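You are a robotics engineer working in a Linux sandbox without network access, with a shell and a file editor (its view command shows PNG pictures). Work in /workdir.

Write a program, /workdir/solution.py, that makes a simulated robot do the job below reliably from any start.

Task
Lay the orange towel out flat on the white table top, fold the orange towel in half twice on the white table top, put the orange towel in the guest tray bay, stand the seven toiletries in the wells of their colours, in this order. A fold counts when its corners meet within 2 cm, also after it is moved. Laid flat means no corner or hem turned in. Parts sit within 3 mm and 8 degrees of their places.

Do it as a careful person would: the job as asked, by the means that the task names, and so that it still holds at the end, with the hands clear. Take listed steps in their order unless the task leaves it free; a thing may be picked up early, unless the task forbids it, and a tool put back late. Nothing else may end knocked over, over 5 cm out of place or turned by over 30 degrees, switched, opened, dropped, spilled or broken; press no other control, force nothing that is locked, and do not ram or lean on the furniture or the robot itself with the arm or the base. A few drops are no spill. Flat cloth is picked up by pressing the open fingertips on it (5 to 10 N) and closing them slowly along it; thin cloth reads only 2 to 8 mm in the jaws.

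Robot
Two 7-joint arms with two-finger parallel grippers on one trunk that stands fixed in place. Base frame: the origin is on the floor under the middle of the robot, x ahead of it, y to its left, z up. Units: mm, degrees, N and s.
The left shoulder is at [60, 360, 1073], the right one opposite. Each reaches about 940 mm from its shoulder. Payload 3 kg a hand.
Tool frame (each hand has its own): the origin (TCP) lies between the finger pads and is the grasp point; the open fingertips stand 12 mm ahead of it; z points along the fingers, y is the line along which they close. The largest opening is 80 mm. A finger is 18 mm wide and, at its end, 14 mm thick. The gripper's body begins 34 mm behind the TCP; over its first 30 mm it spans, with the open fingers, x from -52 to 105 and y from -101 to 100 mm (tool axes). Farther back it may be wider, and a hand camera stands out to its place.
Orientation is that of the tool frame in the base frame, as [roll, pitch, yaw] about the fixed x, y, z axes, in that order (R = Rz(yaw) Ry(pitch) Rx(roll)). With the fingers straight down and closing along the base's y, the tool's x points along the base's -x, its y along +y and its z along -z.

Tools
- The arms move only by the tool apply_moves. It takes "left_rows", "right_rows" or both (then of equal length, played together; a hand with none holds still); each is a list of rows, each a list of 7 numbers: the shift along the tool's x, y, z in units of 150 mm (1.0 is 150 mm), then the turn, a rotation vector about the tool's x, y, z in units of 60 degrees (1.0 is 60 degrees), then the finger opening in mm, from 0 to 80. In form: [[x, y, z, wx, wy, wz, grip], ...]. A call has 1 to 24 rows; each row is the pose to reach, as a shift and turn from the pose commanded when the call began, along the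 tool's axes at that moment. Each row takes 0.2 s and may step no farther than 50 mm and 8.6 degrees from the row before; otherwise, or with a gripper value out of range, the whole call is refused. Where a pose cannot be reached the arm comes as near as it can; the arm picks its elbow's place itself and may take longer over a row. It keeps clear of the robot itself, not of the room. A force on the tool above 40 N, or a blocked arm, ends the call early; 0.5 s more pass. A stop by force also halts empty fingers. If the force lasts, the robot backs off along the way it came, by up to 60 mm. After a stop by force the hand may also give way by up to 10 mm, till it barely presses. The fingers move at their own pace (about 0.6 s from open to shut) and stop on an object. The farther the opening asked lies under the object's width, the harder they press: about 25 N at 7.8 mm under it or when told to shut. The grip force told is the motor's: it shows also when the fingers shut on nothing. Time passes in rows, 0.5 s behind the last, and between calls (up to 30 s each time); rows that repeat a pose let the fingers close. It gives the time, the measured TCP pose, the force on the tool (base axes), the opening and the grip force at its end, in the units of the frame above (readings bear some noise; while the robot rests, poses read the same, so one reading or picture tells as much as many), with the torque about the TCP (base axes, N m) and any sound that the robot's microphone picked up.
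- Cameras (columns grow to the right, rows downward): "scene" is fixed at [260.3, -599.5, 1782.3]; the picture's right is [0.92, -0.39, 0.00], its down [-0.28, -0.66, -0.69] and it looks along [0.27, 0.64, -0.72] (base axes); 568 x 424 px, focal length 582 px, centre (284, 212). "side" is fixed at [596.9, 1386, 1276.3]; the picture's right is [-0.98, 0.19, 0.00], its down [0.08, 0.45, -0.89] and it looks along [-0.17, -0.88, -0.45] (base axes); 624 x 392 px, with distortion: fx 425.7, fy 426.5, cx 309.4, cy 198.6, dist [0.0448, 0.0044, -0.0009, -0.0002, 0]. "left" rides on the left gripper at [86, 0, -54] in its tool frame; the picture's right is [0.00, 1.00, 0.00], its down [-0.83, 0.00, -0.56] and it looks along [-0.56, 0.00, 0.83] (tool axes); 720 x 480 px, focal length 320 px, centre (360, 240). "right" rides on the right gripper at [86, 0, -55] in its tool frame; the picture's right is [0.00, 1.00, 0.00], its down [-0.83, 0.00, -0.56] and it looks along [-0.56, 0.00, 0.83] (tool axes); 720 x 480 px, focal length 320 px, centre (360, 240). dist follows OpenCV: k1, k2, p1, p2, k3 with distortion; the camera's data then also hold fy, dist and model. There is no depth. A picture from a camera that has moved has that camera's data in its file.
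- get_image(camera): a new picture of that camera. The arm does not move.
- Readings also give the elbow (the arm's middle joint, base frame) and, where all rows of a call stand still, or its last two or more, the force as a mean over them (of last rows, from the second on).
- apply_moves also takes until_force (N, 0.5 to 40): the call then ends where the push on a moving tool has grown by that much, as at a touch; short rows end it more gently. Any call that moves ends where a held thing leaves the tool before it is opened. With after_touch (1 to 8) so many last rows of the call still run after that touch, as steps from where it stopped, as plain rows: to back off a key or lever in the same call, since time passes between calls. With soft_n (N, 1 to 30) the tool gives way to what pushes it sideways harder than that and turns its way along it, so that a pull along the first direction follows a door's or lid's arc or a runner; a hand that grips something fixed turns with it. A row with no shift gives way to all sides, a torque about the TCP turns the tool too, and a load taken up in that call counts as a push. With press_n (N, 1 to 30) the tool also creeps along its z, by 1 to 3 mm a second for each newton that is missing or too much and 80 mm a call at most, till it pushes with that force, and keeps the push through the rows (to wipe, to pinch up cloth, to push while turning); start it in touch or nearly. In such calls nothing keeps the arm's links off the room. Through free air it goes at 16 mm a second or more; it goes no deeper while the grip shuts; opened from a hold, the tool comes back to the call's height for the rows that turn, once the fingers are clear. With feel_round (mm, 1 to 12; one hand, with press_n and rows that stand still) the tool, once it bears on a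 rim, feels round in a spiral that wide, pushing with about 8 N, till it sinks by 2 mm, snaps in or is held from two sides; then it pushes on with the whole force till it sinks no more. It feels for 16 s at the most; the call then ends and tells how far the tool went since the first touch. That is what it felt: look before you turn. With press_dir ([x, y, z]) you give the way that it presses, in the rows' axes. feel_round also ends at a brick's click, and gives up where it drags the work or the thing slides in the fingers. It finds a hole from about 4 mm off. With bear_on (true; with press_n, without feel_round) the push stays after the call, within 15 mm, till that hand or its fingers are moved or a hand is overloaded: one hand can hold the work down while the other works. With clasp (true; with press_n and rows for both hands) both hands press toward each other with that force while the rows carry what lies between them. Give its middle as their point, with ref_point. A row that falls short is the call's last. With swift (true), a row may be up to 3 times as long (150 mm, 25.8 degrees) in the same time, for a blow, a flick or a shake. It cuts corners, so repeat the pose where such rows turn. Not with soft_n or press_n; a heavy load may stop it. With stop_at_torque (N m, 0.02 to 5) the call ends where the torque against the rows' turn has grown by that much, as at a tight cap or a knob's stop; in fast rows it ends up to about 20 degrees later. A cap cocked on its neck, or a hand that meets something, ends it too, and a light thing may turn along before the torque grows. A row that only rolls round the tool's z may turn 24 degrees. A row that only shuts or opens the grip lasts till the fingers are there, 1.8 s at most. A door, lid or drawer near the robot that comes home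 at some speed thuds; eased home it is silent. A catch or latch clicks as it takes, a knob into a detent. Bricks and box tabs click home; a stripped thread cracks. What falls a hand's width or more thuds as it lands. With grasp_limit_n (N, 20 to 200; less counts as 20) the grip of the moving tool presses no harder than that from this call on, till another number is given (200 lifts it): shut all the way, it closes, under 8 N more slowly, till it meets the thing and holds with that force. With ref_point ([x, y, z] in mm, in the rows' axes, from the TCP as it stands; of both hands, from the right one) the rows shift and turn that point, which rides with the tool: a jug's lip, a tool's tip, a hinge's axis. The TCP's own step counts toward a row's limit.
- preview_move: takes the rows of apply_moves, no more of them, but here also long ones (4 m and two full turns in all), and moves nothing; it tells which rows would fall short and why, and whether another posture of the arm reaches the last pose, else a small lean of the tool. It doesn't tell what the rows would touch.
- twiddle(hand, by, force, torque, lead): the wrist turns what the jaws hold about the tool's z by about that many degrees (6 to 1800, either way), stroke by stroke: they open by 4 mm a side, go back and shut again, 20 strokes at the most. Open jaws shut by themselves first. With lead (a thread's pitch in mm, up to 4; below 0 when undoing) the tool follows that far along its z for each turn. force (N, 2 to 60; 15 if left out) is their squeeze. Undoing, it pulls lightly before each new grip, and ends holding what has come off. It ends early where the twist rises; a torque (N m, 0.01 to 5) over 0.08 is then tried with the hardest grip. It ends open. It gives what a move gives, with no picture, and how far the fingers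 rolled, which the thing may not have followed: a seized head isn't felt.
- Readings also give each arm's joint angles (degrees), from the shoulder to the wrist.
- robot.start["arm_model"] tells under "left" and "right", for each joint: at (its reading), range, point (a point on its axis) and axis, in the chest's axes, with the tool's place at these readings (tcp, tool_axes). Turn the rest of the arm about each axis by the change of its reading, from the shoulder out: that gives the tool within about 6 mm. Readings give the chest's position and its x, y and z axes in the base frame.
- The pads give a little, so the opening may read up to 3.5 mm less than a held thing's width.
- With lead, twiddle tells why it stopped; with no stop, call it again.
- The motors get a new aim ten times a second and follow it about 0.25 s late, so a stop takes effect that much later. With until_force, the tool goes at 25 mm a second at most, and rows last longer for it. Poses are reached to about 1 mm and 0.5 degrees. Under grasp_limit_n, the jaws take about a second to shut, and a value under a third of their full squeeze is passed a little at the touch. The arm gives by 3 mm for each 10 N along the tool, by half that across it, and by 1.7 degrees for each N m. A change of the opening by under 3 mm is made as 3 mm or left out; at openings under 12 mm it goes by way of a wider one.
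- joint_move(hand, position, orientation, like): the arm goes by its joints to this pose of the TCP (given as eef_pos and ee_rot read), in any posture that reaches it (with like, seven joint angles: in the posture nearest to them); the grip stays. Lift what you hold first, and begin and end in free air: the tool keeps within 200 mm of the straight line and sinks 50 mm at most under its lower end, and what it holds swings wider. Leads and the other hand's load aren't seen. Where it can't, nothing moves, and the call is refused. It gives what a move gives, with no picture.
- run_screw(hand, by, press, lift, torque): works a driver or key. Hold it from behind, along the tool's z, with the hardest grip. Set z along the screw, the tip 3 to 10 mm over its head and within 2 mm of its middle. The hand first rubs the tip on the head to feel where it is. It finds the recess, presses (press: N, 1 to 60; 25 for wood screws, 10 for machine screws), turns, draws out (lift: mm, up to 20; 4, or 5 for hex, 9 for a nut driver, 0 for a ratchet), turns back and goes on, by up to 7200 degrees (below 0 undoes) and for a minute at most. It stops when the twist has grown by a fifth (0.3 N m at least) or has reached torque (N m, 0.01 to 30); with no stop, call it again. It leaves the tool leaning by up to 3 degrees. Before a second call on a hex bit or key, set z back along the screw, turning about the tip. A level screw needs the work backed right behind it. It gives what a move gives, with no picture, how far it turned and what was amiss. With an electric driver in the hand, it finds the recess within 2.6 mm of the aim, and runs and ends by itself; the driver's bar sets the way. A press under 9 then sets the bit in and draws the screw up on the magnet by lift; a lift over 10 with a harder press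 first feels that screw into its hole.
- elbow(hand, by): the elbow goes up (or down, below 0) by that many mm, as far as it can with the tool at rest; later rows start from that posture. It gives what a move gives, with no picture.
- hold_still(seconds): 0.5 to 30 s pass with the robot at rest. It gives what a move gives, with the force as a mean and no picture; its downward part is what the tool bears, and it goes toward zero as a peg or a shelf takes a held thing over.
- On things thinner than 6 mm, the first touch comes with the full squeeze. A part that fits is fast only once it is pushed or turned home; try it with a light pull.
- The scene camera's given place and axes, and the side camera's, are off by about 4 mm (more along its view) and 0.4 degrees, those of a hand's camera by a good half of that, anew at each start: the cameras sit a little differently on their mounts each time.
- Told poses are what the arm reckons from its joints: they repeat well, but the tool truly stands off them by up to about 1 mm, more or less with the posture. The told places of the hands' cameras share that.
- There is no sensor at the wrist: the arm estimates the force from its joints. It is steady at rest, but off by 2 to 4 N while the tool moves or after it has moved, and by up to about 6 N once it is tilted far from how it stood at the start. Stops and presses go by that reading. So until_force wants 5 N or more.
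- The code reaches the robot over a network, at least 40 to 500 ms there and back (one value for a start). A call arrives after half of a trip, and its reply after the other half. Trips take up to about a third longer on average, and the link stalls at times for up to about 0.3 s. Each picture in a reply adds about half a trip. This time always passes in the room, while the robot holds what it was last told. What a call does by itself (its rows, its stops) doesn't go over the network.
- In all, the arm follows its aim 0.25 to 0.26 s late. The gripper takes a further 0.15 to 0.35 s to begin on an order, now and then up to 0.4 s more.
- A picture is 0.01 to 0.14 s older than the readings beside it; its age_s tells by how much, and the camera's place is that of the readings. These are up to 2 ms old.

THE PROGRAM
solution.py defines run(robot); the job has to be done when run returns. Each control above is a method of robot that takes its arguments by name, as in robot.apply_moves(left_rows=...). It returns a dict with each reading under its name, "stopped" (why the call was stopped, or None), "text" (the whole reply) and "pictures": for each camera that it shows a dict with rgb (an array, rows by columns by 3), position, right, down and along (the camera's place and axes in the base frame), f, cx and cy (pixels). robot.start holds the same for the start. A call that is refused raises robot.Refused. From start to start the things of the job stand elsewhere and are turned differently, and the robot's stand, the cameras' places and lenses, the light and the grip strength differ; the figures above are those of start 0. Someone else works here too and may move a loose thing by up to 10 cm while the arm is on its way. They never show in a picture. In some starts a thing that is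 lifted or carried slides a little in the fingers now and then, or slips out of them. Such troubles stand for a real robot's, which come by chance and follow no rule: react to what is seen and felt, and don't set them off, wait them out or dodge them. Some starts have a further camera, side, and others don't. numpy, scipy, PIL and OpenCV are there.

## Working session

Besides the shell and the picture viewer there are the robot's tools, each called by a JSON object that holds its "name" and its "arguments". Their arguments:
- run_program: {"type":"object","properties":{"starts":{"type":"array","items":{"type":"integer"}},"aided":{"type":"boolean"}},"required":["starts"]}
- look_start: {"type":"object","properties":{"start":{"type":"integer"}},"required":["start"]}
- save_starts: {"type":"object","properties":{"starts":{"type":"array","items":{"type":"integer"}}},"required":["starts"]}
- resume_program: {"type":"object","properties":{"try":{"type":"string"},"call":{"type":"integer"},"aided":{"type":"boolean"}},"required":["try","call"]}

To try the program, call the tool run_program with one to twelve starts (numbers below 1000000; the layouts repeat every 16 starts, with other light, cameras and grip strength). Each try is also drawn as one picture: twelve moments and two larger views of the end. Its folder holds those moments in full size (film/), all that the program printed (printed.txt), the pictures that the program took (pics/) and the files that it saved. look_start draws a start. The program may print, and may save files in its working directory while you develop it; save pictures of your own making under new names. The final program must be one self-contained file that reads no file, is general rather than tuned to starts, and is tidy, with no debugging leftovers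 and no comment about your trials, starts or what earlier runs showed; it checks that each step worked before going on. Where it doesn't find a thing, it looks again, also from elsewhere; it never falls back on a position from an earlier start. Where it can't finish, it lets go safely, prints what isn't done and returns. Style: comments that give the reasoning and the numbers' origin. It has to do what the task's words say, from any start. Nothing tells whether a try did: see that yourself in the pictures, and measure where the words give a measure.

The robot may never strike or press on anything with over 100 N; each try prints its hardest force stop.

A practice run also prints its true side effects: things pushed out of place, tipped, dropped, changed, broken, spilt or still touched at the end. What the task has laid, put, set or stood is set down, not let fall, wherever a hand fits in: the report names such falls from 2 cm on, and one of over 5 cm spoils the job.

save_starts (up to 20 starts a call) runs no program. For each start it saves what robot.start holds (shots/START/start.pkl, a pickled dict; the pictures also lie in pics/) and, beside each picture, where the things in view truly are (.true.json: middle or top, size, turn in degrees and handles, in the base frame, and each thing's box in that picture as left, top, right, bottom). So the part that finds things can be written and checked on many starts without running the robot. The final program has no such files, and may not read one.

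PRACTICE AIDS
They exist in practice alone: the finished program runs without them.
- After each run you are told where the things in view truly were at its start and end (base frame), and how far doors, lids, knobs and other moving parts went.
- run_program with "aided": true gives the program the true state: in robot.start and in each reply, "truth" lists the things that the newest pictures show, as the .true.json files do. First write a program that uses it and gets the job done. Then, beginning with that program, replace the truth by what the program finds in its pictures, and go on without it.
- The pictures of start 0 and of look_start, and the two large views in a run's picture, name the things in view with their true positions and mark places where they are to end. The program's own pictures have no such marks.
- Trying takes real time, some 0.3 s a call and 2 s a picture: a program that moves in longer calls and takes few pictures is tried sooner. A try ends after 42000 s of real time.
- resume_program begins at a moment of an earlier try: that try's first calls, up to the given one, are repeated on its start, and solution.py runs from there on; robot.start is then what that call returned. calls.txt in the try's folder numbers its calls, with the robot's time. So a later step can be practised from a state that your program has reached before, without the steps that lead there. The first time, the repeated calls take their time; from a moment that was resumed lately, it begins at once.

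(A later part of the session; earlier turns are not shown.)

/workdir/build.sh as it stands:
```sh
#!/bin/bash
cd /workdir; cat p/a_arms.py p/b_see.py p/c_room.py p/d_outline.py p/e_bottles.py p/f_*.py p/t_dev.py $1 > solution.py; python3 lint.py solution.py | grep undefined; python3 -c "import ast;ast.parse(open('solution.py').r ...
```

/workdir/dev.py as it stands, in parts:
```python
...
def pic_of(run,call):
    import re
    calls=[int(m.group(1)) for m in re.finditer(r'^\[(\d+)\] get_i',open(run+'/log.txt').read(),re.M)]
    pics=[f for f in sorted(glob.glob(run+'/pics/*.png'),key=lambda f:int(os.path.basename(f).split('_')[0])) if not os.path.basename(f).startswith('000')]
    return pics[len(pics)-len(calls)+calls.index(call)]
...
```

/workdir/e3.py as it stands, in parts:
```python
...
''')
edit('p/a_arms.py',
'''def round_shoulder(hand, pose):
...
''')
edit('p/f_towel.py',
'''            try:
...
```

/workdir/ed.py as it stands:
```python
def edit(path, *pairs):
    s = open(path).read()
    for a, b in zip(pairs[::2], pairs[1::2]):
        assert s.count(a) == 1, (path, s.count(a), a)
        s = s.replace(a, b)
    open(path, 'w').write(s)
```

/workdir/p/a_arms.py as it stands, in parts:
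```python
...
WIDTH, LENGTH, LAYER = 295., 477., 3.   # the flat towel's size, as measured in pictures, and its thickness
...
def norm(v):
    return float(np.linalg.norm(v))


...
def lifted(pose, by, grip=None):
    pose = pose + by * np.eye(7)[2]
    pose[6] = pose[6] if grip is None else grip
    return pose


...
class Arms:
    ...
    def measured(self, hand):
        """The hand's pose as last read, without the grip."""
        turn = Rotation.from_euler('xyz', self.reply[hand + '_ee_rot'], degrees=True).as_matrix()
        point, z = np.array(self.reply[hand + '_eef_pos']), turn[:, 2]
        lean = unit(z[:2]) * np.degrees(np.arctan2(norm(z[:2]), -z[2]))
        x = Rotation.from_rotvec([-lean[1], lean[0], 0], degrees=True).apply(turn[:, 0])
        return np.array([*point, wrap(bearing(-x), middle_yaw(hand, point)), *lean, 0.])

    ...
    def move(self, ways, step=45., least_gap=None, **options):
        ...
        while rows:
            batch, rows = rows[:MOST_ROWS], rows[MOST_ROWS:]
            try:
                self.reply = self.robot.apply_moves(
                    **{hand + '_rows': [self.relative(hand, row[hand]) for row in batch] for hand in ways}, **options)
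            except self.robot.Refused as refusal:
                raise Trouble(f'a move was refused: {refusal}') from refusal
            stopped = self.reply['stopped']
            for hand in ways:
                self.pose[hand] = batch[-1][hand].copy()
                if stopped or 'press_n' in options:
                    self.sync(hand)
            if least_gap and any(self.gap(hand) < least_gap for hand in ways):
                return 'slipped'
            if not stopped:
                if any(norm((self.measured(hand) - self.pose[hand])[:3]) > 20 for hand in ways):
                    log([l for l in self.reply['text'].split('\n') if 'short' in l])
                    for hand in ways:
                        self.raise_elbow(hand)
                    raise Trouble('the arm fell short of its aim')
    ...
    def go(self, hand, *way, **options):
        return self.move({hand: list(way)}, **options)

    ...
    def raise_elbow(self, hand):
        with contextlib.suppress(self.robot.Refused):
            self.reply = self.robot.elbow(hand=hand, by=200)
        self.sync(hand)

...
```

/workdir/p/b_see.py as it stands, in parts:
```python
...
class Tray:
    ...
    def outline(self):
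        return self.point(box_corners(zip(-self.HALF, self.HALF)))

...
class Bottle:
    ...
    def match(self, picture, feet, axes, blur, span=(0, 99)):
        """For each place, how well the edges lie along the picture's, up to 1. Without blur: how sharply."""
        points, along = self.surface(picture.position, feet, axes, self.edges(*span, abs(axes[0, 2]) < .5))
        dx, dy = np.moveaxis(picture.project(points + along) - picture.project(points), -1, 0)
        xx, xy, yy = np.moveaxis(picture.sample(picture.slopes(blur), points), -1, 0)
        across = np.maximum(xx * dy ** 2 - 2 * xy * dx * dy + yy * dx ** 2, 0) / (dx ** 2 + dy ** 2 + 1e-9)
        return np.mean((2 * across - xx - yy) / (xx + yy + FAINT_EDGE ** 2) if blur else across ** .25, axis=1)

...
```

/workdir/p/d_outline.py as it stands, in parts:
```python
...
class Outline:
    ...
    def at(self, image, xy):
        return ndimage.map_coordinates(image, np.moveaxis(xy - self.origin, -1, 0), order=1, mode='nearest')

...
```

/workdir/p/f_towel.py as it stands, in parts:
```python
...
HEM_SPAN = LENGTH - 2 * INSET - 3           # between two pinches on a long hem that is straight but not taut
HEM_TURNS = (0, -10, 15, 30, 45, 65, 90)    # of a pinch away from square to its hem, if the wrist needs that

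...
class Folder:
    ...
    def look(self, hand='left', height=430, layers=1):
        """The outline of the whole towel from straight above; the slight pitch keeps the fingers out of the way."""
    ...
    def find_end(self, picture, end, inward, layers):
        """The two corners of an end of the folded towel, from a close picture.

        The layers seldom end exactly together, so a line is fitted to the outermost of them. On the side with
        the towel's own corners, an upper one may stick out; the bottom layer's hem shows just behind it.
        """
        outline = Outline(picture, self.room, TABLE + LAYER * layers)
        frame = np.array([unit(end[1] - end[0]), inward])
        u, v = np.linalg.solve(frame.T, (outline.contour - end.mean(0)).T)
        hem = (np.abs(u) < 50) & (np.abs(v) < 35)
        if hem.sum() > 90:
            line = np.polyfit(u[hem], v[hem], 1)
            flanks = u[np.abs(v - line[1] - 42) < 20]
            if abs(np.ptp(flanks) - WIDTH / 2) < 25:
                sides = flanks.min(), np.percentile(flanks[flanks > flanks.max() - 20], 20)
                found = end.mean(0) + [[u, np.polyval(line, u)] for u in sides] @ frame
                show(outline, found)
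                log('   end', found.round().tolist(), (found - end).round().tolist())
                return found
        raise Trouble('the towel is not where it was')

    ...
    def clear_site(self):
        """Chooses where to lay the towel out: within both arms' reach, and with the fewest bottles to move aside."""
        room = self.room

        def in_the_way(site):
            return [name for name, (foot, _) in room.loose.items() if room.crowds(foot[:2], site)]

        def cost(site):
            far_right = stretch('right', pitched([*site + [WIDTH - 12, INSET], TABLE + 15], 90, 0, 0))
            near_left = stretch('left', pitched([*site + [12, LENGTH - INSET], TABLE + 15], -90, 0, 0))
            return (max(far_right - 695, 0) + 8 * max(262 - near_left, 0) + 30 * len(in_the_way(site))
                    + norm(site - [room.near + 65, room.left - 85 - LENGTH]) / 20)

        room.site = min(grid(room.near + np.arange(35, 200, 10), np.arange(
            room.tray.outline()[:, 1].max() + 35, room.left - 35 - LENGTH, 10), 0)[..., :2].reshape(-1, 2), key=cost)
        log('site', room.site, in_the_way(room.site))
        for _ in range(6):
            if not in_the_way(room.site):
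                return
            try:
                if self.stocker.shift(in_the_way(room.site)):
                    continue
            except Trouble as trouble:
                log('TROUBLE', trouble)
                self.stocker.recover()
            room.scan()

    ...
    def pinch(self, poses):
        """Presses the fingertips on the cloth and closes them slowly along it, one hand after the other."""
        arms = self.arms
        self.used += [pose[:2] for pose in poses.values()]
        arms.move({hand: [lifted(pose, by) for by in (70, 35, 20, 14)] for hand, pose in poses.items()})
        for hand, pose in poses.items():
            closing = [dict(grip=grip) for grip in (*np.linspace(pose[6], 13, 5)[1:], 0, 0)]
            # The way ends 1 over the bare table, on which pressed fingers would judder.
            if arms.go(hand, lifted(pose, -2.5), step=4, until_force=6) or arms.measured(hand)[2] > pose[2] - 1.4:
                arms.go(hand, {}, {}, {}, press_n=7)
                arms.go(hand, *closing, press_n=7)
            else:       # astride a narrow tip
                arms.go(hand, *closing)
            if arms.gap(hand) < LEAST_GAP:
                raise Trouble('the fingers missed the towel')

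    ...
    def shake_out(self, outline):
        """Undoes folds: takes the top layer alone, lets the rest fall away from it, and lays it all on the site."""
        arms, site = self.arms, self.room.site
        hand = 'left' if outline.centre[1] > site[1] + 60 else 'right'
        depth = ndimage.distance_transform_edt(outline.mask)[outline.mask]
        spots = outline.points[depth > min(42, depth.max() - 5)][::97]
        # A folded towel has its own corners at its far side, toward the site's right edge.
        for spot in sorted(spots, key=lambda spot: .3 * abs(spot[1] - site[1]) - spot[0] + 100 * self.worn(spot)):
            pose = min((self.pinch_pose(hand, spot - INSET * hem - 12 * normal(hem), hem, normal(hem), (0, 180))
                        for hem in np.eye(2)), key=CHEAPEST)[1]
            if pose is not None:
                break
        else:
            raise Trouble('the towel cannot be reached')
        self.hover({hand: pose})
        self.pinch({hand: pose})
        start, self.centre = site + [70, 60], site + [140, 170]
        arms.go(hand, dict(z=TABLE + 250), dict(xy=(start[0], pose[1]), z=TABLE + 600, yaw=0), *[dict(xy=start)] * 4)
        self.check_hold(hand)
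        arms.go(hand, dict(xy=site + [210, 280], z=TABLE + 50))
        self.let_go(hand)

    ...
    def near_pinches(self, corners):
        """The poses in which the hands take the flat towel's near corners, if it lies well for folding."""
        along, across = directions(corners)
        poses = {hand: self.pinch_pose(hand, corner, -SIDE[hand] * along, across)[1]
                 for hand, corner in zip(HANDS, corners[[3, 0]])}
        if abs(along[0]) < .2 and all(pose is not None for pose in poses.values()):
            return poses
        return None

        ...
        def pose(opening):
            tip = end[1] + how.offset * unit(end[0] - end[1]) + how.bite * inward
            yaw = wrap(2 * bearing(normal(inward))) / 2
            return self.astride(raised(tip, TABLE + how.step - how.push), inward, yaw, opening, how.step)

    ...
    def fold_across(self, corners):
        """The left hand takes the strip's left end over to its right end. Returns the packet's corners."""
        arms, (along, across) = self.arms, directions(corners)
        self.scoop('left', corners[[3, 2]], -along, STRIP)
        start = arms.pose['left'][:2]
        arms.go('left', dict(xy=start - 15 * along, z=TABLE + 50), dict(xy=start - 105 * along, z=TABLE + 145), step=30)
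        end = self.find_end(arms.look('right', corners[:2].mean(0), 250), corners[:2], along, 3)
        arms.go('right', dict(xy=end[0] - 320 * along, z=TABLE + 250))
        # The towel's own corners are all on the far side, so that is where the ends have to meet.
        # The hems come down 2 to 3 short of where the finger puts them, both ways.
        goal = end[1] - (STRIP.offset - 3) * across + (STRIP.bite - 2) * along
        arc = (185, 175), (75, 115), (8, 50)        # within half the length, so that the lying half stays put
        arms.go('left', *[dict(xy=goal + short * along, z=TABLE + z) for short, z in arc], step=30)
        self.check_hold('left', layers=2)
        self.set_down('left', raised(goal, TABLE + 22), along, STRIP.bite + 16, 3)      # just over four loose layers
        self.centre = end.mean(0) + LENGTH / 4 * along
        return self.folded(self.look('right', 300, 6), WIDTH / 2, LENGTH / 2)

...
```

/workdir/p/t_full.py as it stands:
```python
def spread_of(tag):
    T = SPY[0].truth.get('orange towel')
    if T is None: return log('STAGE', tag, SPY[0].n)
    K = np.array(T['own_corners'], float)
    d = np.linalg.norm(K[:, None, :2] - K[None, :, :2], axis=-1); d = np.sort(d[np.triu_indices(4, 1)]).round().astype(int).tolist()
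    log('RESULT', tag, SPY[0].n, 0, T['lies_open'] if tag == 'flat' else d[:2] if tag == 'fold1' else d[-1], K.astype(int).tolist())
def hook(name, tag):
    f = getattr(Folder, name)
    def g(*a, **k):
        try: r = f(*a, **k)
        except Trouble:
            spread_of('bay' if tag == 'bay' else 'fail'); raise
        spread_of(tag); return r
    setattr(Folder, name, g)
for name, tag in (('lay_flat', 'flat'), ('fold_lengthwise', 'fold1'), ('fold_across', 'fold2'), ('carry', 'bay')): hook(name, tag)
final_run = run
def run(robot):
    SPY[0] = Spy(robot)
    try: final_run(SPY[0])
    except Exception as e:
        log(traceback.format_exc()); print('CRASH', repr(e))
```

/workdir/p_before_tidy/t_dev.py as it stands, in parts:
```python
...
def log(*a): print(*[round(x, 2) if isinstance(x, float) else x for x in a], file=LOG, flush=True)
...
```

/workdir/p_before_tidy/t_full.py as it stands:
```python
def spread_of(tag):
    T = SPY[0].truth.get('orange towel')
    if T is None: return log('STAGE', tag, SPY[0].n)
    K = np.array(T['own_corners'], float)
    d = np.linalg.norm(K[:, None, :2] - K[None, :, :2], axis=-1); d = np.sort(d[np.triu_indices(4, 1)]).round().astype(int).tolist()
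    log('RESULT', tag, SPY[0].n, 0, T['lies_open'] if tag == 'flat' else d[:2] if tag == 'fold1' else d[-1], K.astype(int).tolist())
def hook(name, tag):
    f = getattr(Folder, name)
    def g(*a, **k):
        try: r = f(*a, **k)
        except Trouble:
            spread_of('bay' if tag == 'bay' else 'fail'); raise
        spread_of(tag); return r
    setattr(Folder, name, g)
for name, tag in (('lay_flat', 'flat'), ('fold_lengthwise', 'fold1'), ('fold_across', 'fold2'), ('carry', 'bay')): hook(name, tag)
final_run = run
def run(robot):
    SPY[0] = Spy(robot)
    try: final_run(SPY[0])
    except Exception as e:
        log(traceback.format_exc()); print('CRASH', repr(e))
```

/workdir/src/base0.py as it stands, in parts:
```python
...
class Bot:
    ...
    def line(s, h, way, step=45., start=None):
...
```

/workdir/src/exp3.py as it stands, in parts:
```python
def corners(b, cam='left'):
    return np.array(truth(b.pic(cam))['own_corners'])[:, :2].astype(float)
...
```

```bash
cd /workdir && ls runs/084_start160/pics | sed -n 1,60p | tr '\n' ' '; cat dev.py | head -30; python3 -c "
from dev import pic_of
print(pic_of('runs/084_start160',160), pic_of('runs/084_start160',349))"
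```

```text
000_left.json 000_left.png 000_right.json 000_right.png 000_scene.json 000_scene.png 000_side.json 000_side.png 003_left.json 003_left.png 004_right.json 004_right.png 007_left.json 007_left.png 008_right.json 008_right.png 011_left.json 011_left.png 012_right.json 012_right.png 015_right.json 015_right.png 019_left.json 019_left.png 022_left.json 022_left.png 026_right.json 026_right.png 030_left.json 030_left.png 033_left.json 033_left.png 038_right.json 038_right.png 040_right.json 040_right.png 043_left.json 043_left.png 045_left.json 045_left.png 049_left.json 049_left.png 064_left.json 064_left.png 076_right.json 076_right.png 095_left.json 095_left.png 1003_right.json 1003_right.png 1009_right.json 1009_right.png 1015_right.json 1015_right.png 1018_right.json 1018_right.png 1029_left.json 1029_left.png 1036_left.json 1036_left.png import json,cv2,numpy as np,pickle,glob,os
def load(f):
    d=json.load(open(f[:-4]+'.json')); d={k:(np.array(v) if isinstance(v,list) else v) for k,v in d.items()}
    d['rgb']=cv2.imread(f)[:,:,::-1].copy(); return d
def things(s):
    T={}
    for f in glob.glob(f'shots/{s}/pics/*.true.json'):
        for t in json.load(open(f))['things']: T[t['name']]=t
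    return T
def proj(p,X):
    d=np.asarray(X,float)-p['position']; z=d@p['along']
    return np.stack([p['cx']+p['f']*(d@p['right'])/z,p['cy']+p['f']*(d@p['down'])/z],-1)
def ortho(p,x0,x1,y0,y1,z=743,s=1.):
    X,Y=np.meshgrid(np.arange(x0,x1,s),np.arange(y0,y1,s),indexing='ij')
    uv=proj(p,np.stack([X,Y,np.full(X.shape,z)],-1)).astype(np.float32)-.5
    return cv2.remap(p['rgb'],uv[...,0],uv[...,1],cv2.INTER_CUBIC)
def pic_of(run,call):
    import re
    calls=[int(m.group(1)) for m in re.finditer(r'^\[(\d+)\] get_i',open(run+'/log.txt').read(),re.M)]
    pics=[f for f in sorted(glob.glob(run+'/pics/*.png'),key=lambda f:int(os.path.basename(f).split('_')[0])) if not os.path.basename(f).startswith('000')]
    return pics[len(pics)-len(calls)+calls.index(call)]
def draw(o,pts=(),label=''):
    im=np.ascontiguousarray(np.clip(o.rgb*200,0,255).astype(np.uint8)[...,::-1])
    f=lambda p: tuple((np.array(p[:2])-o.origin)[::-1].round().astype(int).tolist())
    for k in o.corners:
        cv2.circle(im,f(k.point),6,(0,255,0),1); cv2.putText(im,'%.0f/%.1f'%(k.angle,k.bend),f(k.point),0,.5,(255,0,0))
    for q in pts: cv2.circle(im,f(q),2,(255,0,255),-1)
    return im
runs/084_start160/pics/198_right.png runs/084_start160/pics/401_right.png
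```

```bash
cd /workdir && python3 -c "
import cv2,numpy as np
a=cv2.imread('runs/084_start160/pics/198_right.png'); b=cv2.imread('runs/084_start160/o_160.jpg'); b=cv2.resize(b,None,fx=480/b.shape[0],fy=480/b.shape[0])
cv2.imwrite('/tmp/v.png',np.hstack([a,b]))"; sed -n '/^\[155\]/,/^\[168\]/p' runs/084_start160/log.txt | cut -c1-200
```

```text
[155] apply 3s t=439.6  L [502.1 691.7 759.6] [-176.   -0.  180.] F [ 0.4  0.6 -0.7] gap 58.0 [-15  37 -21 121  32  31 -61] 
     TRUTH [[549, 233, 763], [554, 232, 743], [552, 708, 743], [557, 696, 748]] 0.51 763.0
[156] apply 19s t=443.5  L [502.6 672.2 757. ] [-173.    0. -180.] F [-1.1  2.   6.1] gap 13.5 [-15  36 -19 122  34  31 -61] 
     TRUTH [[549, 234, 763], [553, 233, 743], [543, 698, 753], [553, 675, 778]] 0.5 778.0
[157] apply 10s t=445.4  L [502.8 669.6 757.8] [-173.    0. -180.] F [-1.7  0.1  7.5] gap 8.5 [-15  36 -19 122  33  31 -60] 
     TRUTH [[549, 234, 763], [553, 233, 743], [540, 697, 749], [552, 677, 777]] 0.49 777.0
[158] apply 12s t=447.7  L [501.9 563.9 885.3] [-180.    0. -180.] F [-0.8  0.5 -1.4] gap 6.8 [ 10  10 -33 140  11  33 -32] 
     TRUTH [[549, 234, 763], [553, 233, 743], [541, 590, 877], [556, 567, 900]] 0.39 903.0
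[159] apply 37s t=453.3  R [501.9 176.3 898.5] [-180.  -26.  180.] F [-0.8  0.  -1. ] gap 80.0 [42 50  5 67 14 82 42] 
     TRUTH [[549, 234, 763], [553, 233, 743], [541, 590, 878], [556, 567, 900]] 0.39 903.0
[160] get_i 3s t=None {'camera': 'right'} 
   outline [482.1 336.5] area 0.21 False [([406.0, 234.0], 89, 1.1), ([555.0, 238.0], 80, 7.8)]
   end [[407.0, 233.0], [539.0, 231.0]] [[-1.0, 9.0], [-21.0, 7.0]]
[161] apply 19s t=456.2  R [406.9 -87.4 990.4] [ 180.    0. -180.] F [ 0.6 -0.6 -2.3] gap 80.0 [ 38 -12   0 145   0  47  38] 
[162] apply 22s t=459.7  L [486.8 278.8 791.2] [ 180.   -0. -180.] F [-0.6  1.5 -0.8] gap 6.8 [ 28  18 -14 148  17  15  -2] 
     TRUTH [[550, 234, 763], [554, 233, 743], [530, 301, 781], [541, 279, 807]] 0.26 809.0
[163] apply 7s t=460.9  L [487.2 266.8 776. ] [ 177.    0. -180.] F [-1.7  1.6  0.1] gap 6.8 [ 34  22 -17 147  14  14   5] 
     TRUTH [[552, 232, 760], [554, 231, 743], [532, 286, 767], [541, 258, 792]] 0.26 799.0
[164] apply 11s t=463.0  L [486.8 241.1 774.1] [ 178.    0. -180.] F [-0.7  0.5 -0.6] gap 58.5 [ 35  22 -16 146  15  14   6] 
     TRUTH [[552, 231, 760], [554, 230, 743], [535, 230, 767], [539, 224, 762]] 0.27 774.0
[165] apply 2s t=464.7  L [486.7 240.7 859.2] [ 178.    0. -180.] F [ 0.   0.5 -0.6] gap 58.5 [ 42   7 -25 148   2  26  16] 
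[166] apply 2s t=468.3  L [ 338.8  680.  1020.3] [-180.   -0.  180.] F [-1.   1.1 -0.5] gap 80.0 [ 10 -32 -57 144 -31  59 -25] 
[167] apply 2s t=471.5  R [475.3 234.6 967.5] [ 180.  -14. -180.] F [ 0.5 -1.5  0.8] gap 80.0 [48 44  6 66  7 78 51] 
[168] get_i 1s t=None {'camera': 'right'} 
```

View /tmp/v.png

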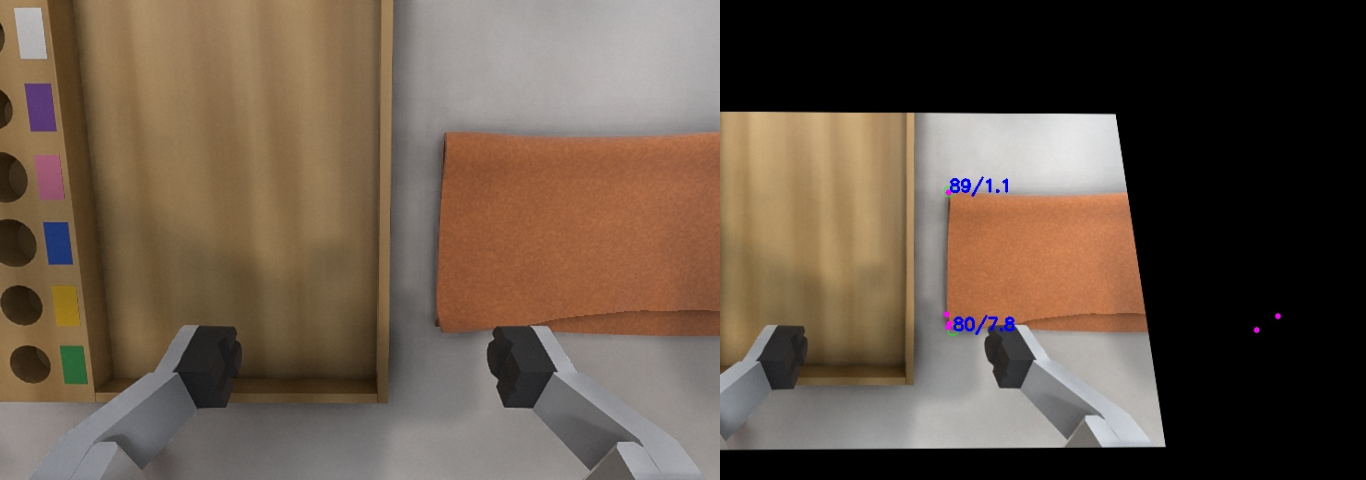

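```bash
cd /workdir && sed -n '/^\[551\]/,/^\[560\]/p' runs/084_start160/log.txt | cut -c1-260; echo ......; sed -n '/^\[895\]/,/^\[915\]/p' runs/084_start160/log.txt | cut -c1-260; echo .....; tail -8 runs/084_start160/log.txt | cut -c1-260
```

```text
[551] get_i 1s t=None {'camera': 'left'} 
   outline [387.5 453.4] area 0.6 True [([278.0, 196.0], 93, 3.4), ([514.0, 306.0], 113, 2.2), ([519.0, 596.0], 89, 0.9), ([309.0, 743.0], 52, 8.4)]
   pair [518.7 596.1] [277.9 195.7] edge 0.47 cost 37.13
   pair [309.4 743.1] [513.6 305.7] edge 0.41 cost 59.4
[552] apply 2s t=1539.3  L [312.3 719.1 890.4] [-180.   -0.  128.] F [ 0.3  0.5 -1.3] gap 49.5 [ -35    1  -20  149    0   30 -107] 
[553] apply 2s t=1541.2  L [315.5 717.5 769.6] [180.   0. 128.] F [ 0.3  0.  -1.4] gap 49.5 [ -41   22  -10  146   18   12 -120] 
[554] apply 7s t=1543.4 {'until_force': 6} L [314.9 718.2 752.4] [180.   0. 128.] F [ 0.4  0.7 -1.2] gap 49.5 [ -43   25   -8  145   20   10 -121] row 5 (left hand): the force on the tool changed by as much as was asked
     TRUTH [[516, 596, 743], [320, 745, 745], [493, 325, 743], [278, 200, 747]] 0.59 764.0
[555] apply 5s t=1544.8 {'press_n': 7} L [315.1 718.4 752.3] [-180.    0.  128.] F [-0.7 -1.5  8.4] gap 50.0 [ -43   26   -8  145   20   10 -121] 
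[556] apply 9s t=1547.4 {'press_n': 7} L [314.3 717.7 752.4] [180.   0. 128.] F [-1.2  0.5  2. ] gap 31.5 [ -43   25   -8  145   19   10 -121] row 2 (left hand): the force on the tool passed its limit at 40 N (the readings are from after the stop)
     TRUTH [[516, 596, 743], [314, 741, 743], [493, 325, 743], [278, 200, 747]] 0.59 767.0
TROUBLE the arm was stopped: stopped in row 2 (left hand): the force on the tool passed its limit at 40 N (the readings are from after the stop); the commanded pose is now the measured one
[557] apply 20s t=1553.2  L [314.4 717.6 752.6] [180.   0. 128.] F [-0.1  0.6 -1.4] gap 6.2 [ -43   25   -8  145   19   10 -121] 
     TRUTH [[515, 597, 743], [304, 733, 742], [493, 325, 743], [278, 200, 747]] 0.58 772.0
[558] apply 5s t=1554.6  L [314.6 717.5 752.4] [180.   0. 128.] F [-0.8 -0.3 -1.1] gap 25.2 [ -43   25   -8  145   19   10 -121] row 1 (left hand): the force on the tool passed its limit at 40 N (the readings are from after the stop)
     TRUTH [[515, 597, 743], [312, 736, 743], [493, 325, 743], [278, 200, 747]] 0.59 771.0
RESULT fail 558 0 537 [[515, 597, 743], [312, 736, 743], [493, 325, 743], [278, 200, 747]]
TROUBLE the arm was stopped: stopped in row 1 (left hand): the force on the tool passed its limit at 40 N (the readings are from after the stop); the commanded pose is now the measured one
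[559] apply 5s t=1558.3  L [ 439.2  453.7 1084.3] [180. -26. 180.] F [ 0.3 -0.1 -1.7] gap 80.0 [-20 -12   8 127  -4  90 -12] 
     TRUTH [[515, 597, 743], [317, 745, 743], [493, 325, 743], [278, 200, 747]] 0.6 764.0
[560] get_i 1s t=None {'camera': 'left'} 
......
[895] get_i 1s t=None {'camera': 'right'} 
   outline [465.7 328.7] area 0.25 True [([378.0, 225.0], 96, 3.5), ([536.0, 215.0], 101, 6.0), ([551.0, 444.0], 84, 1.2), ([391.0, 440.0], 96, 1.4)]
   sides [158.1 237.9] fill 0.93
RESULT fold2 895 0 23 [[524, 208, 755], [516, 213, 764], [537, 215, 743], [539, 215, 754]]
[896] apply 2s t=2486.9  R [ 439.5   41.5 1139. ] [-180.  -22. -180.] F [0.9 0.6 0.3] gap 80.0 [-16  20  66  95  -1  91  51] 
[897] get_i 1s t=None {'camera': 'right'} 
[898] apply 1s t=2488.9  R [ 439.6   41.5 1138.9] [-180.  -22. -180.] F [0.8 0.8 0.2] gap 80.0 [-16  20  66  95  -1  91  51] 
[899] apply 1s t=2489.9  R [ 439.6   41.5 1138.9] [-180.  -22. -180.] F [0.9 0.7 0.2] gap 80.0 [-16  20  66  95  -1  91  51] 
[900] joint 2s t=2492.8 {'hand': 'right', 'position': [364.05591591021545, -55.94408408978461, 1000.0], 'orientation': [180, 0, 180], 'like': [45.0, -10, 0, 140, 0, 50, 45.0]} R [ 364.4  -55.8 1000.5] [-180.    0.  180.] F [2.6 0.  0.4] gap 80.0 [ 40 -15   5 1
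[901] apply 2s t=2495.8  R [483.5 228.7 888.4] [172.   0. 176.] F [ 2.5 -3.1  1.3] gap 77.0 [47 40  8 90 -2 44 58] 
[902] get_i 1s t=None {'camera': 'right'} 
   outline [469.5 330.4] area 0.24 False [([538.0, 215.0], 101, 4.6), ([554.0, 446.0], 82, 0.9), ([404.0, 445.0], 99, 0.8)]
   end [[390.0, 220.0], [529.0, 204.0]] [[12.0, 4.0], [-6.0, -1.0]]
[903] apply 2s t=2498.7  R [478.7 232.6 783.3] [174.   0. 176.] F [-4.8 -8.  35.2] gap 78.0 [49 52  6 86 -3 38 59] 
[]
[904] elbow 1s t=2499.9 {'hand': 'right', 'by': 200} R [478.7 232.7 783.3] [175.   0. 176.] F [-4.6 -7.8 35.3] gap 78.0 [49 52  6 85 -3 38 59] 
RESULT bay 904 0 23 [[524, 208, 755], [516, 213, 764], [537, 215, 743], [539, 215, 754]]
TROUBLE the arm fell short of its aim
choice ('yellow', 'right', 0) []
[905] apply 5s t=2506.8  R [ 629.8 -174.3  822. ] [ 177.   -0. -180.] F [ 1.5 -1.3 -0.4] gap 80.0 [ 14  30   4 117   1  32  16] 
[]
[906] elbow 1s t=2508.0 {'hand': 'right', 'by': 200} R [ 629.8 -174.2  822.1] [ 177.    0. -180.] F [ 1.4 -1.3 -0.4] gap 80.0 [ 14  30   4 117   1  32  16] 
TROUBLE the arm fell short of its aim
[907] apply 2s t=2512.4  R [454.7  48.6 967.8] [180. -34. -92.] F [-0.2 -1.   1.9] gap 80.0 [ 37  28  18  96 -26  89 -25] 
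[908] get_i 1s t=None {'camera': 'right'} 
   well red [-12. -12.   0.] 0.0
   well blue [-12. -12.   0.] 0.0
   well pink [-12. -12.   0.] 0.0
   well white [-12. -12.   0.] 0.0
   well yellow [-12. -12.   0.] 0.0
   well green [-12. -12.   0.] 0.0
   well purple [-12. -12.   0.] 0.0
choice ('red', 'right', 0) []
[909] apply 3s t=2517.7  R [652.9 -24.3 859.6] [-180.   -0. -180.] F [ 1.4 -1.3  0.4] gap 80.0 [24 38  6 96 -5 47 32] 
[910] get_i 1s t=None {'camera': 'right'} 
[911] apply 1s t=2520.4  R [651.6 -19.7 860.6] [-180.   -0. -180.] F [ 0.9 -1.1  0.9] gap 54.0 [25 38  6 96 -5 47 33] 
[912] apply 2s t=2524.3 {'until_force': 6} R [651.7 -19.7 784.2] [-180.   -0. -180.] F [ 0.5 -1.6  0.7] gap 54.0 [25 46  5 94 -6 40 33] 
[913] apply 1s t=2526.3  R [651.5 -20.  784. ] [-180.    0. -180.] F [ 0.6 -0.9  0.8] gap 32.5 [26 46  5 94 -6 40 33] 
[914] apply 5s t=2532.1  R [ 334.1 -164.3  805.1] [-180.    0.  180.] F [ 2.6 -2.5  0.7] gap 32.5 [ 27   5   7 166  -6   9  40] 
     TRUTH red face cream pot [335.0, -164.0, 786.0] 0
[915] apply 2s t=2534.8  R [315.  -71.3 831.4] [-180.    0. -180.] F [ 2.3 -0.1 -1. ] gap 32.5 [ 33   5  14 158  -5  17  52] 
.....
   well red [-1.2 -0.8  0. ] 0.92
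   well blue [ 1.  -0.7  0. ] 0.9
   well pink [ 0.5 -0.4  0. ] 0.9
   well white [-1.3 -0.6  0. ] 0.73
   well yellow [ 0.7 -0.8  0. ] 0.84
   well green [ 1.5 -0.9  0. ] 0.84
   well purple [-0.9 -1.1  0. ] 0.83
[1021] apply 3s t=2771.1  R [ 341.4 -681.  1017.5] [180.  -0. 180.] F [ 0.6 -2.3 -0.6] gap 79.5 [-48 -17   0 145   0  52 -49] 
```

```bash
cd /workdir && python3 - <<'E'
import cv2,numpy as np
ims=[cv2.imread(f'runs/084_start160/o_{n:03d}.jpg') for n in (192,216,226,239,430,438,451,459,472,480,493,508)]
ims=[cv2.resize(i,(467,347)) for i in ims]
cv2.imwrite('/tmp/v.png',np.vstack([np.hstack(ims[i:i+4]) for i in range(0,12,4)]))
E
```

```text
(no output)
```

View /tmp/v.png

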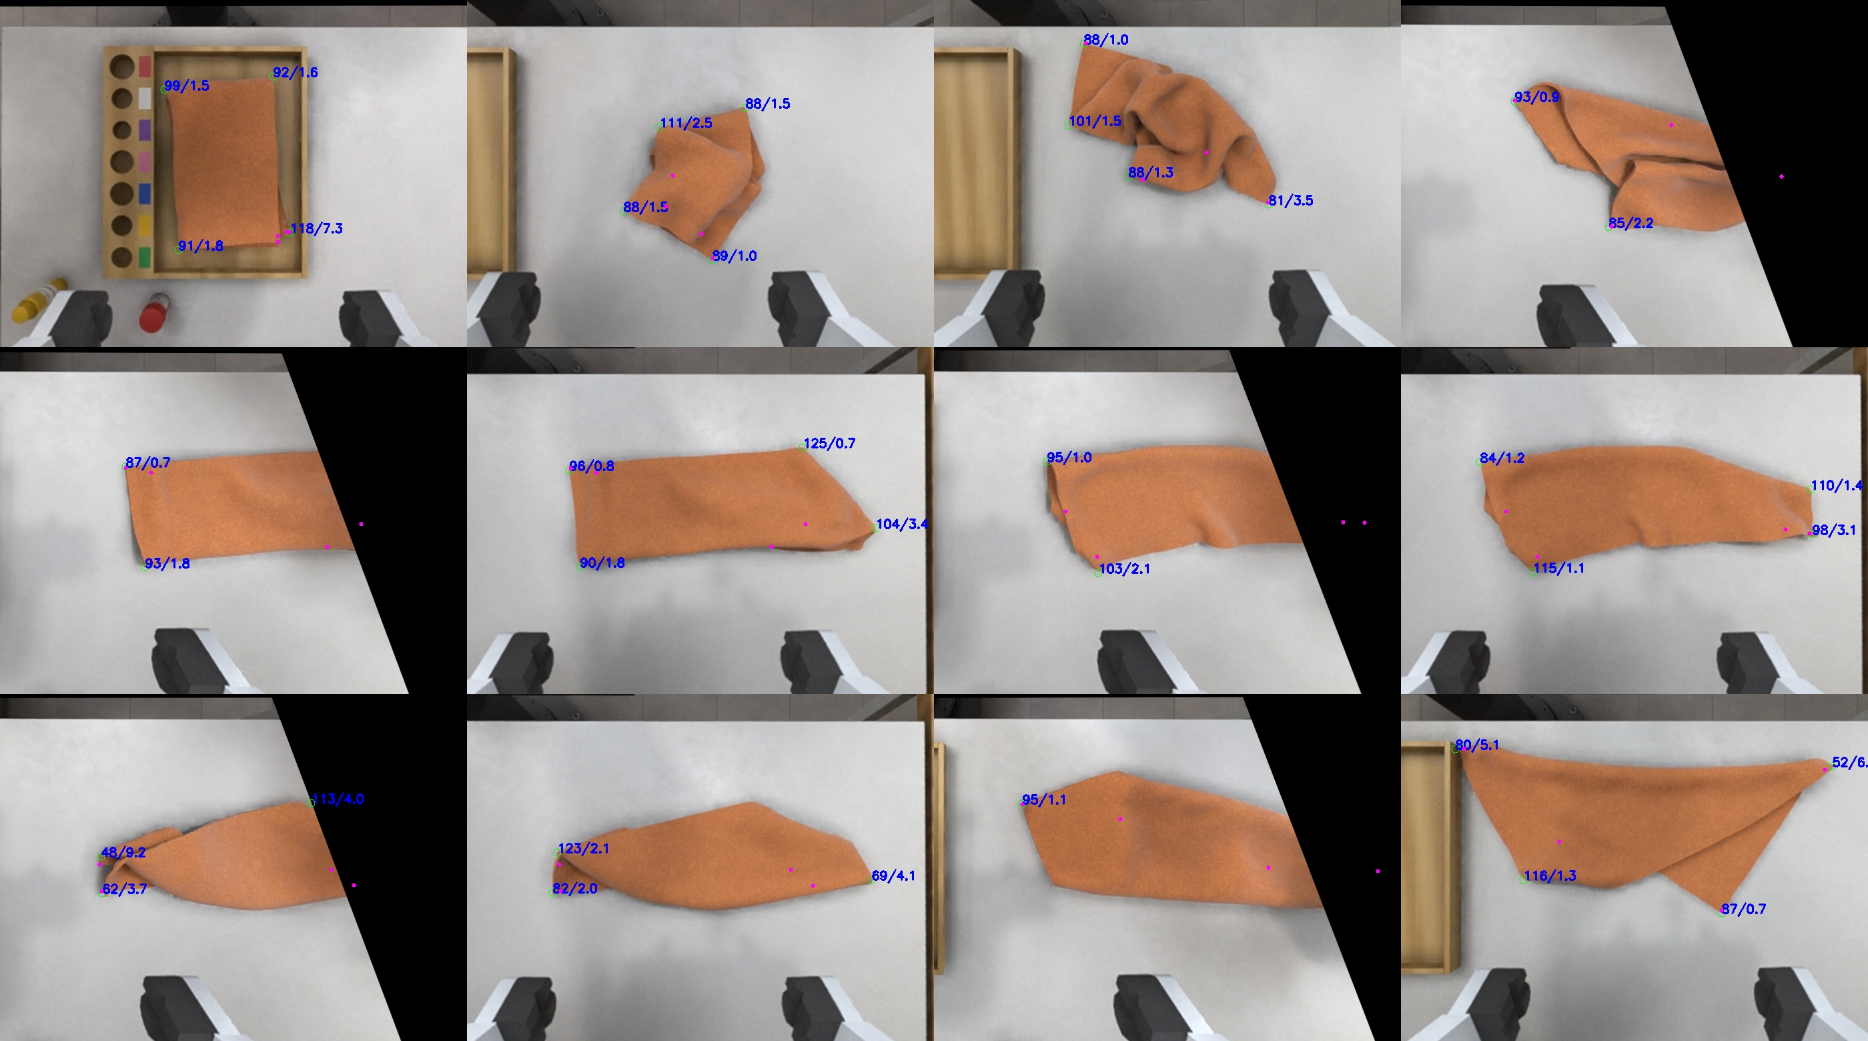

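```bash
cd /workdir && python3 - <<'E'
import glob,re,numpy as np
Z=[];n40=0
for d in sorted(glob.glob('runs/07[0-9]_*')+glob.glob('runs/08*_*')):
    try: L=[l for l in open(d+'/log.txt') if l.startswith('[') and re.match(r'\[\d+\] ',l)]
    except: continue
    for i,l in enumerate(L[:-3]):
        if 'limit at 40' in l: print('40N',d,l[:170].strip())
        if "'until_force': 6" in l and ('press_n\': 7' in L[i+1]):
            m=re.search(r'[LR] \[\s*(\S+)\s+(\S+)\s+(\S+)\s*\] \[\s*(\S+)\s+(\S+)\s+(\S+)\s*\]',l)
            z=float(m[3]); Z.append(z)
            if z<754.6:
                g=re.search(r'gap (\S+)',L[i+2])[1]; z2=re.search(r'[LR] \[\s*\S+\s+\S+\s+(\S+)\s*\]',L[i+1])[1]
                print(d,l.split()[0],z,z2,m[4],m[5],'stopped' if 'row' in l else '-','gap',g,'40!' if 'limit' in L[i+2] else '')
print(len(Z),np.percentile(Z,[0,1,5,25,50,75,95,100]))
E
```

```text
runs/078_start129 [58] 752.8 752.7 180. 0. stopped gap 4.1 
runs/078_start129 [118] 752.8 752.6 -180. 0. stopped gap 3.9 
runs/084_start160 [554] 752.4 752.3 180. 0. stopped gap 31.5 40!
40N runs/084_start160 [556] apply 9s t=1547.4 {'press_n': 7} L [314.3 717.7 752.4] [180.   0. 128.] F [-1.2  0.5  2. ] gap 31.5 [ -43   25   -8  145   19   10 -121] row 2 (left hand): the forc
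40N runs/084_start160 [558] apply 5s t=1554.6  L [314.6 717.5 752.4] [180.   0. 128.] F [-0.8 -0.3 -1.1] gap 25.2 [ -43   25   -8  145   19   10 -121] row 1 (left hand): the force on the tool
380 [752.4   754.9   755.4   756.1   756.5   757.025 765.95  777.1  ]
```

```bash
cd /workdir && python3 - <<'E'
from ed import edit
edit('p/f_towel.py',
"""        u, v = np.linalg.solve(frame.T, (outline.contour - end.mean(0)).T)
""",
"""        seen = outline.contour[~outline.at(outline.unseen, outline.contour)]
        u, v = np.linalg.solve(frame.T, (seen - end.mean(0)).T)
""",
"""        end = self.find_end(arms.look('right', corners[:2].mean(0), 250), corners[:2], along, 3)""",
"""        end = self.find_end(arms.look('right', corners[:2].mean(0), 250, 8), corners[:2], along, 3)""",
"""        hand = 'left' if outline.centre[1] > site[1] + 60 else 'right'""",
"""        hand = 'left' if outline.centre[1] > min(site[1] + 60, 0) else 'right'""",
"""            if arms.go(hand, lifted(pose, -2.5), step=4, until_force=6) or arms.measured(hand)[2] > pose[2] - 1.4:
                arms.go(hand, {}, {}, {}, press_n=7)
                arms.go(hand, *closing, press_n=7)
            else:       # astride a narrow tip
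                arms.go(hand, *closing)
""",
"""            arms.go(hand, lifted(pose, -2.5), step=4, until_force=6)
            if arms.measured(hand)[2] > pose[2] - 1.4:
                arms.go(hand, {}, {}, {}, press_n=7)
                arms.go(hand, *closing, press_n=7)
            else:       # astride a narrow tip
                arms.go(hand, lifted(pose, -2.2), *closing)
""",
"""            room.tray.outline()[:, 1].max() + 35, room.left""",
"""            room.tray.outline()[:, 1].max() + TRAY_ROOM + 12, room.left""",
"""        if abs(along[0]) < .2 and all(pose is not None for pose in poses.values()):""",
"""        off_tray = corners[:, 1].min() > self.room.tray.outline()[:, 1].max() + TRAY_ROOM
        if abs(along[0]) < .2 and off_tray and all(pose is not None for pose in poses.values()):""",
"""HEM_TURNS = """,
"""TRAY_ROOM = 30.     # between towel and tray, for the finger that scoops the packet up
HEM_TURNS = """)
edit('p/a_arms.py',
"""                    for hand in ways:
                        self.raise_elbow(hand)
""",
"""                    for hand in ways:
                        if norm(self.reply[hand + '_ft_force']) < 15:   # else it is held up, and keeps its aim
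                            self.raise_elbow(hand)
""")
E
sed -n 3,14p p/f_towel.py; python3 ref2.py 078 083 084
```

```text
LEAST_GAP = 2.3     # one layer reads about 4 between the fingers; under this they hold nothing
FOUR_LAYERS = 10.6  # four layers read 11 to 13, three read 8 to 10
INSET = 22.         # of a pinch from its corner, so that a whole finger's width is on the cloth with some to spare
HEM_SPAN = LENGTH - 2 * INSET - 3           # between two pinches on a long hem that is straight but not taut
TRAY_ROOM = 30.     # between towel and tray, for the finger that scoops the packet up
HEM_TURNS = (0, -10, 15, 30, 45, 65, 90)    # of a pinch away from square to its hem, if the wrist needs that

# How an end of the folded towel is scooped up: `offset` from the side that has the towel's own corners, `bite` from
# the end (deep enough for a layer that ends short), the stack's height under a fingertip, and how far both
# fingers are pushed down. The arm gives by 3 for 10 N, the most with which cloth is to be pressed.
Scoop = collections.namedtuple('Scoop', 'layers offset bite step push')Traceback (most recent call last):
  File "/workdir/ref2.py", line 16, in <module>
    new=G['Folder'].find_end(me,G['Picture'](load(pic_of(d,int(n)))),end,inward,5 if k==2 else 3); t=(A[3],A[0],B[0])[k][0]
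  File "<string>", line 1595, in find_end
Trouble: the towel is not where it was
```

```bash
cd /workdir && sed -i 's/^        new=G\[.Folder.\].find_end(\(.*\)); t=/        try: new=G["Folder"].find_end(\1)\n        except G["Trouble"]: print("FAIL",d,n,k); new=old\n        t=/' ref2.py && python3 ref2.py 078 083 084
```

```text
FAIL runs/078_start128 133 0
FAIL runs/078_start129 245 2
FAIL runs/078_start130 153 0
FAIL runs/078_start130 172 2
FAIL runs/078_start131 109 0
FAIL runs/078_start131 128 2
FAIL runs/078_start132 132 0
FAIL runs/078_start132 150 2
FAIL runs/078_start134 73 0
FAIL runs/078_start134 92 2
FAIL runs/078_start138 96 0
FAIL runs/078_start138 114 2
FAIL runs/078_start140 101 0
FAIL runs/078_start140 119 2
FAIL runs/078_start141 109 0
FAIL runs/078_start141 127 2
FAIL runs/078_start142 98 0
FAIL runs/078_start142 116 2
FAIL runs/083_start152 113 0
FAIL runs/083_start152 131 2
FAIL runs/083_start152 240 0
FAIL runs/083_start152 258 2
FAIL runs/083_start153 84 0
FAIL runs/083_start153 102 2
FAIL runs/083_start153 206 0
FAIL runs/083_start153 225 2
FAIL runs/083_start154 88 0
FAIL runs/083_start154 106 2
FAIL runs/083_start155 97 0
FAIL runs/083_start155 115 2
FAIL runs/083_start156 107 0
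FAIL runs/083_start156 125 2
FAIL runs/083_start157 81 0
FAIL runs/083_start158 98 0
FAIL runs/083_start158 116 2
FAIL runs/083_start159 114 0
FAIL runs/083_start159 132 2
FAIL runs/083_start159 254 0
FAIL runs/083_start159 272 2
FAIL runs/083_start161 86 0
FAIL runs/083_start161 104 2
FAIL runs/083_start164 107 0
FAIL runs/083_start164 125 2
FAIL runs/083_start165 91 0
FAIL runs/083_start165 109 2
FAIL runs/083_start165 283 0
FAIL runs/083_start165 301 2
FAIL runs/083_start166 80 0
FAIL runs/083_start166 98 2
FAIL runs/083_start166 239 0
FAIL runs/083_start166 257 2
FAIL runs/083_start166 450 0
FAIL runs/083_start166 468 2
FAIL runs/084_start160 154 0
FAIL runs/084_start160 172 2
FAIL runs/084_start160 343 0
FAIL runs/084_start160 364 2
FAIL runs/084_start160 696 0
FAIL runs/084_start160 715 2
FAIL runs/084_start160 881 0
FAIL runs/084_start160 902 2
FAIL runs/084_start162 127 0
FAIL runs/084_start162 145 2
FAIL runs/084_start162 280 0
FAIL runs/084_start162 298 2
FAIL runs/084_start163 193 0
FAIL runs/084_start163 212 2
FAIL runs/084_start167 88 0
FAIL runs/084_start167 106 2
FAIL runs/084_start168 104 0
FAIL runs/084_start168 122 2
FAIL runs/084_start169 134 2
FAIL runs/084_start170 103 0
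FAIL runs/084_start170 121 2
FAIL runs/084_start170 228 0
FAIL runs/084_start170 246 2
FAIL runs/084_start171 113 2
FAIL runs/084_start172 88 0
FAIL runs/084_start172 106 2
FAIL runs/084_start173 94 0
FAIL runs/084_start173 112 2
FAIL runs/084_start174 112 0
FAIL runs/084_start174 130 2
FAIL runs/084_start175 116 2
45
[4.4 4.4 0.5 0.  5.8 5.8]
[4.  3.9 4.7 2.3 7.2 7.2]
[ -4.   -4.  -15.   -6.3  -8.   -8. ]
[11.  11.  11.   6.2 22.  21.2]
R-L old
[-21. -20. -20. -17. -12. -10. -10. -10. -10.  -9.  -8.  -8.  -7.  -6.
  -5.  -5.  -5.  -4.  -4.  -4.  -4.  -4.  -3.  -3.  -3.  -3.  -3.  -2.
  -2.  -1.  -1.  -1.   0.   1.   1.   1.   2.   3.   4.   5.   5.   6.
   6.   6.  10.]
new
[-13. -13. -11. -10. -10. -10. -10. -10. -10.  -9.  -9.  -9.  -9.  -8.
  -8.  -7.  -7.  -7.  -6.  -6.  -5.  -5.  -4.  -4.  -3.  -3.  -3.  -3.
  -2.  -2.  -1.  -1.  -1.  -1.  -0.   0.   0.   1.   1.   2.   2.   3.
   3.   4.   8.]
```

```bash
cd /workdir && python3 - <<'E'
from ed import edit
edit('p/f_towel.py',
"""        seen = outline.contour[~outline.at(outline.unseen, outline.contour)]
        u, v = np.linalg.solve(frame.T, (seen - end.mean(0)).T)
""",
"""        u, v = np.linalg.solve(frame.T, (outline.contour - end.mean(0)).T)
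""",
"""            flanks = u[np.abs(v - line[1] - 42) < 20]
            if abs(np.ptp(flanks) - WIDTH / 2) < 25:
                sides = flanks.min(), np.percentile(flanks[flanks > flanks.max() - 20], 20)
""",
"""            flanks = np.abs(v - line[1] - 42) < 20
            far = u[flanks & (u > u[flanks].max() - 20) & ~outline.at(outline.unseen, outline.contour)]
            if len(far) > 5 and abs(np.ptp(u[flanks]) - WIDTH / 2) < 25:
                sides = u[flanks].min(), np.percentile(far, 20)
""")
E
python3 ref2.py 078 083 084
```

```text
45
[4.4 2.3 0.5 0.  5.8 5. ]
[4.  3.2 4.7 2.3 7.2 6.9]
[ -4.   -4.3 -15.   -6.3  -8.   -8.3]
[11.  11.3 11.   6.2 22.  21.8]
R-L old
[-21. -20. -20. -17. -12. -10. -10. -10. -10.  -9.  -8.  -8.  -7.  -6.
  -5.  -5.  -5.  -4.  -4.  -4.  -4.  -4.  -3.  -3.  -3.  -3.  -3.  -2.
  -2.  -1.  -1.  -1.   0.   1.   1.   1.   2.   3.   4.   5.   5.   6.
   6.   6.  10.]
new
[-12. -11.  -9.  -8.  -7.  -7.  -6.  -6.  -6.  -6.  -6.  -5.  -5.  -5.
  -4.  -4.  -4.  -4.  -4.  -4.  -3.  -3.  -3.  -3.  -2.  -1.  -1.  -0.
   0.   0.   0.   1.   1.   1.   1.   1.   1.   1.   2.   3.   3.   3.
   4.   5.   8.]
```

```bash
cd /workdir && sed -i 's/(u > u\[flanks\].max() - 20)/(u > u[flanks].max(initial=0) - 20)/' p/f_towel.py && ./build.sh p/t_full.py
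```

```text
(no output)
```

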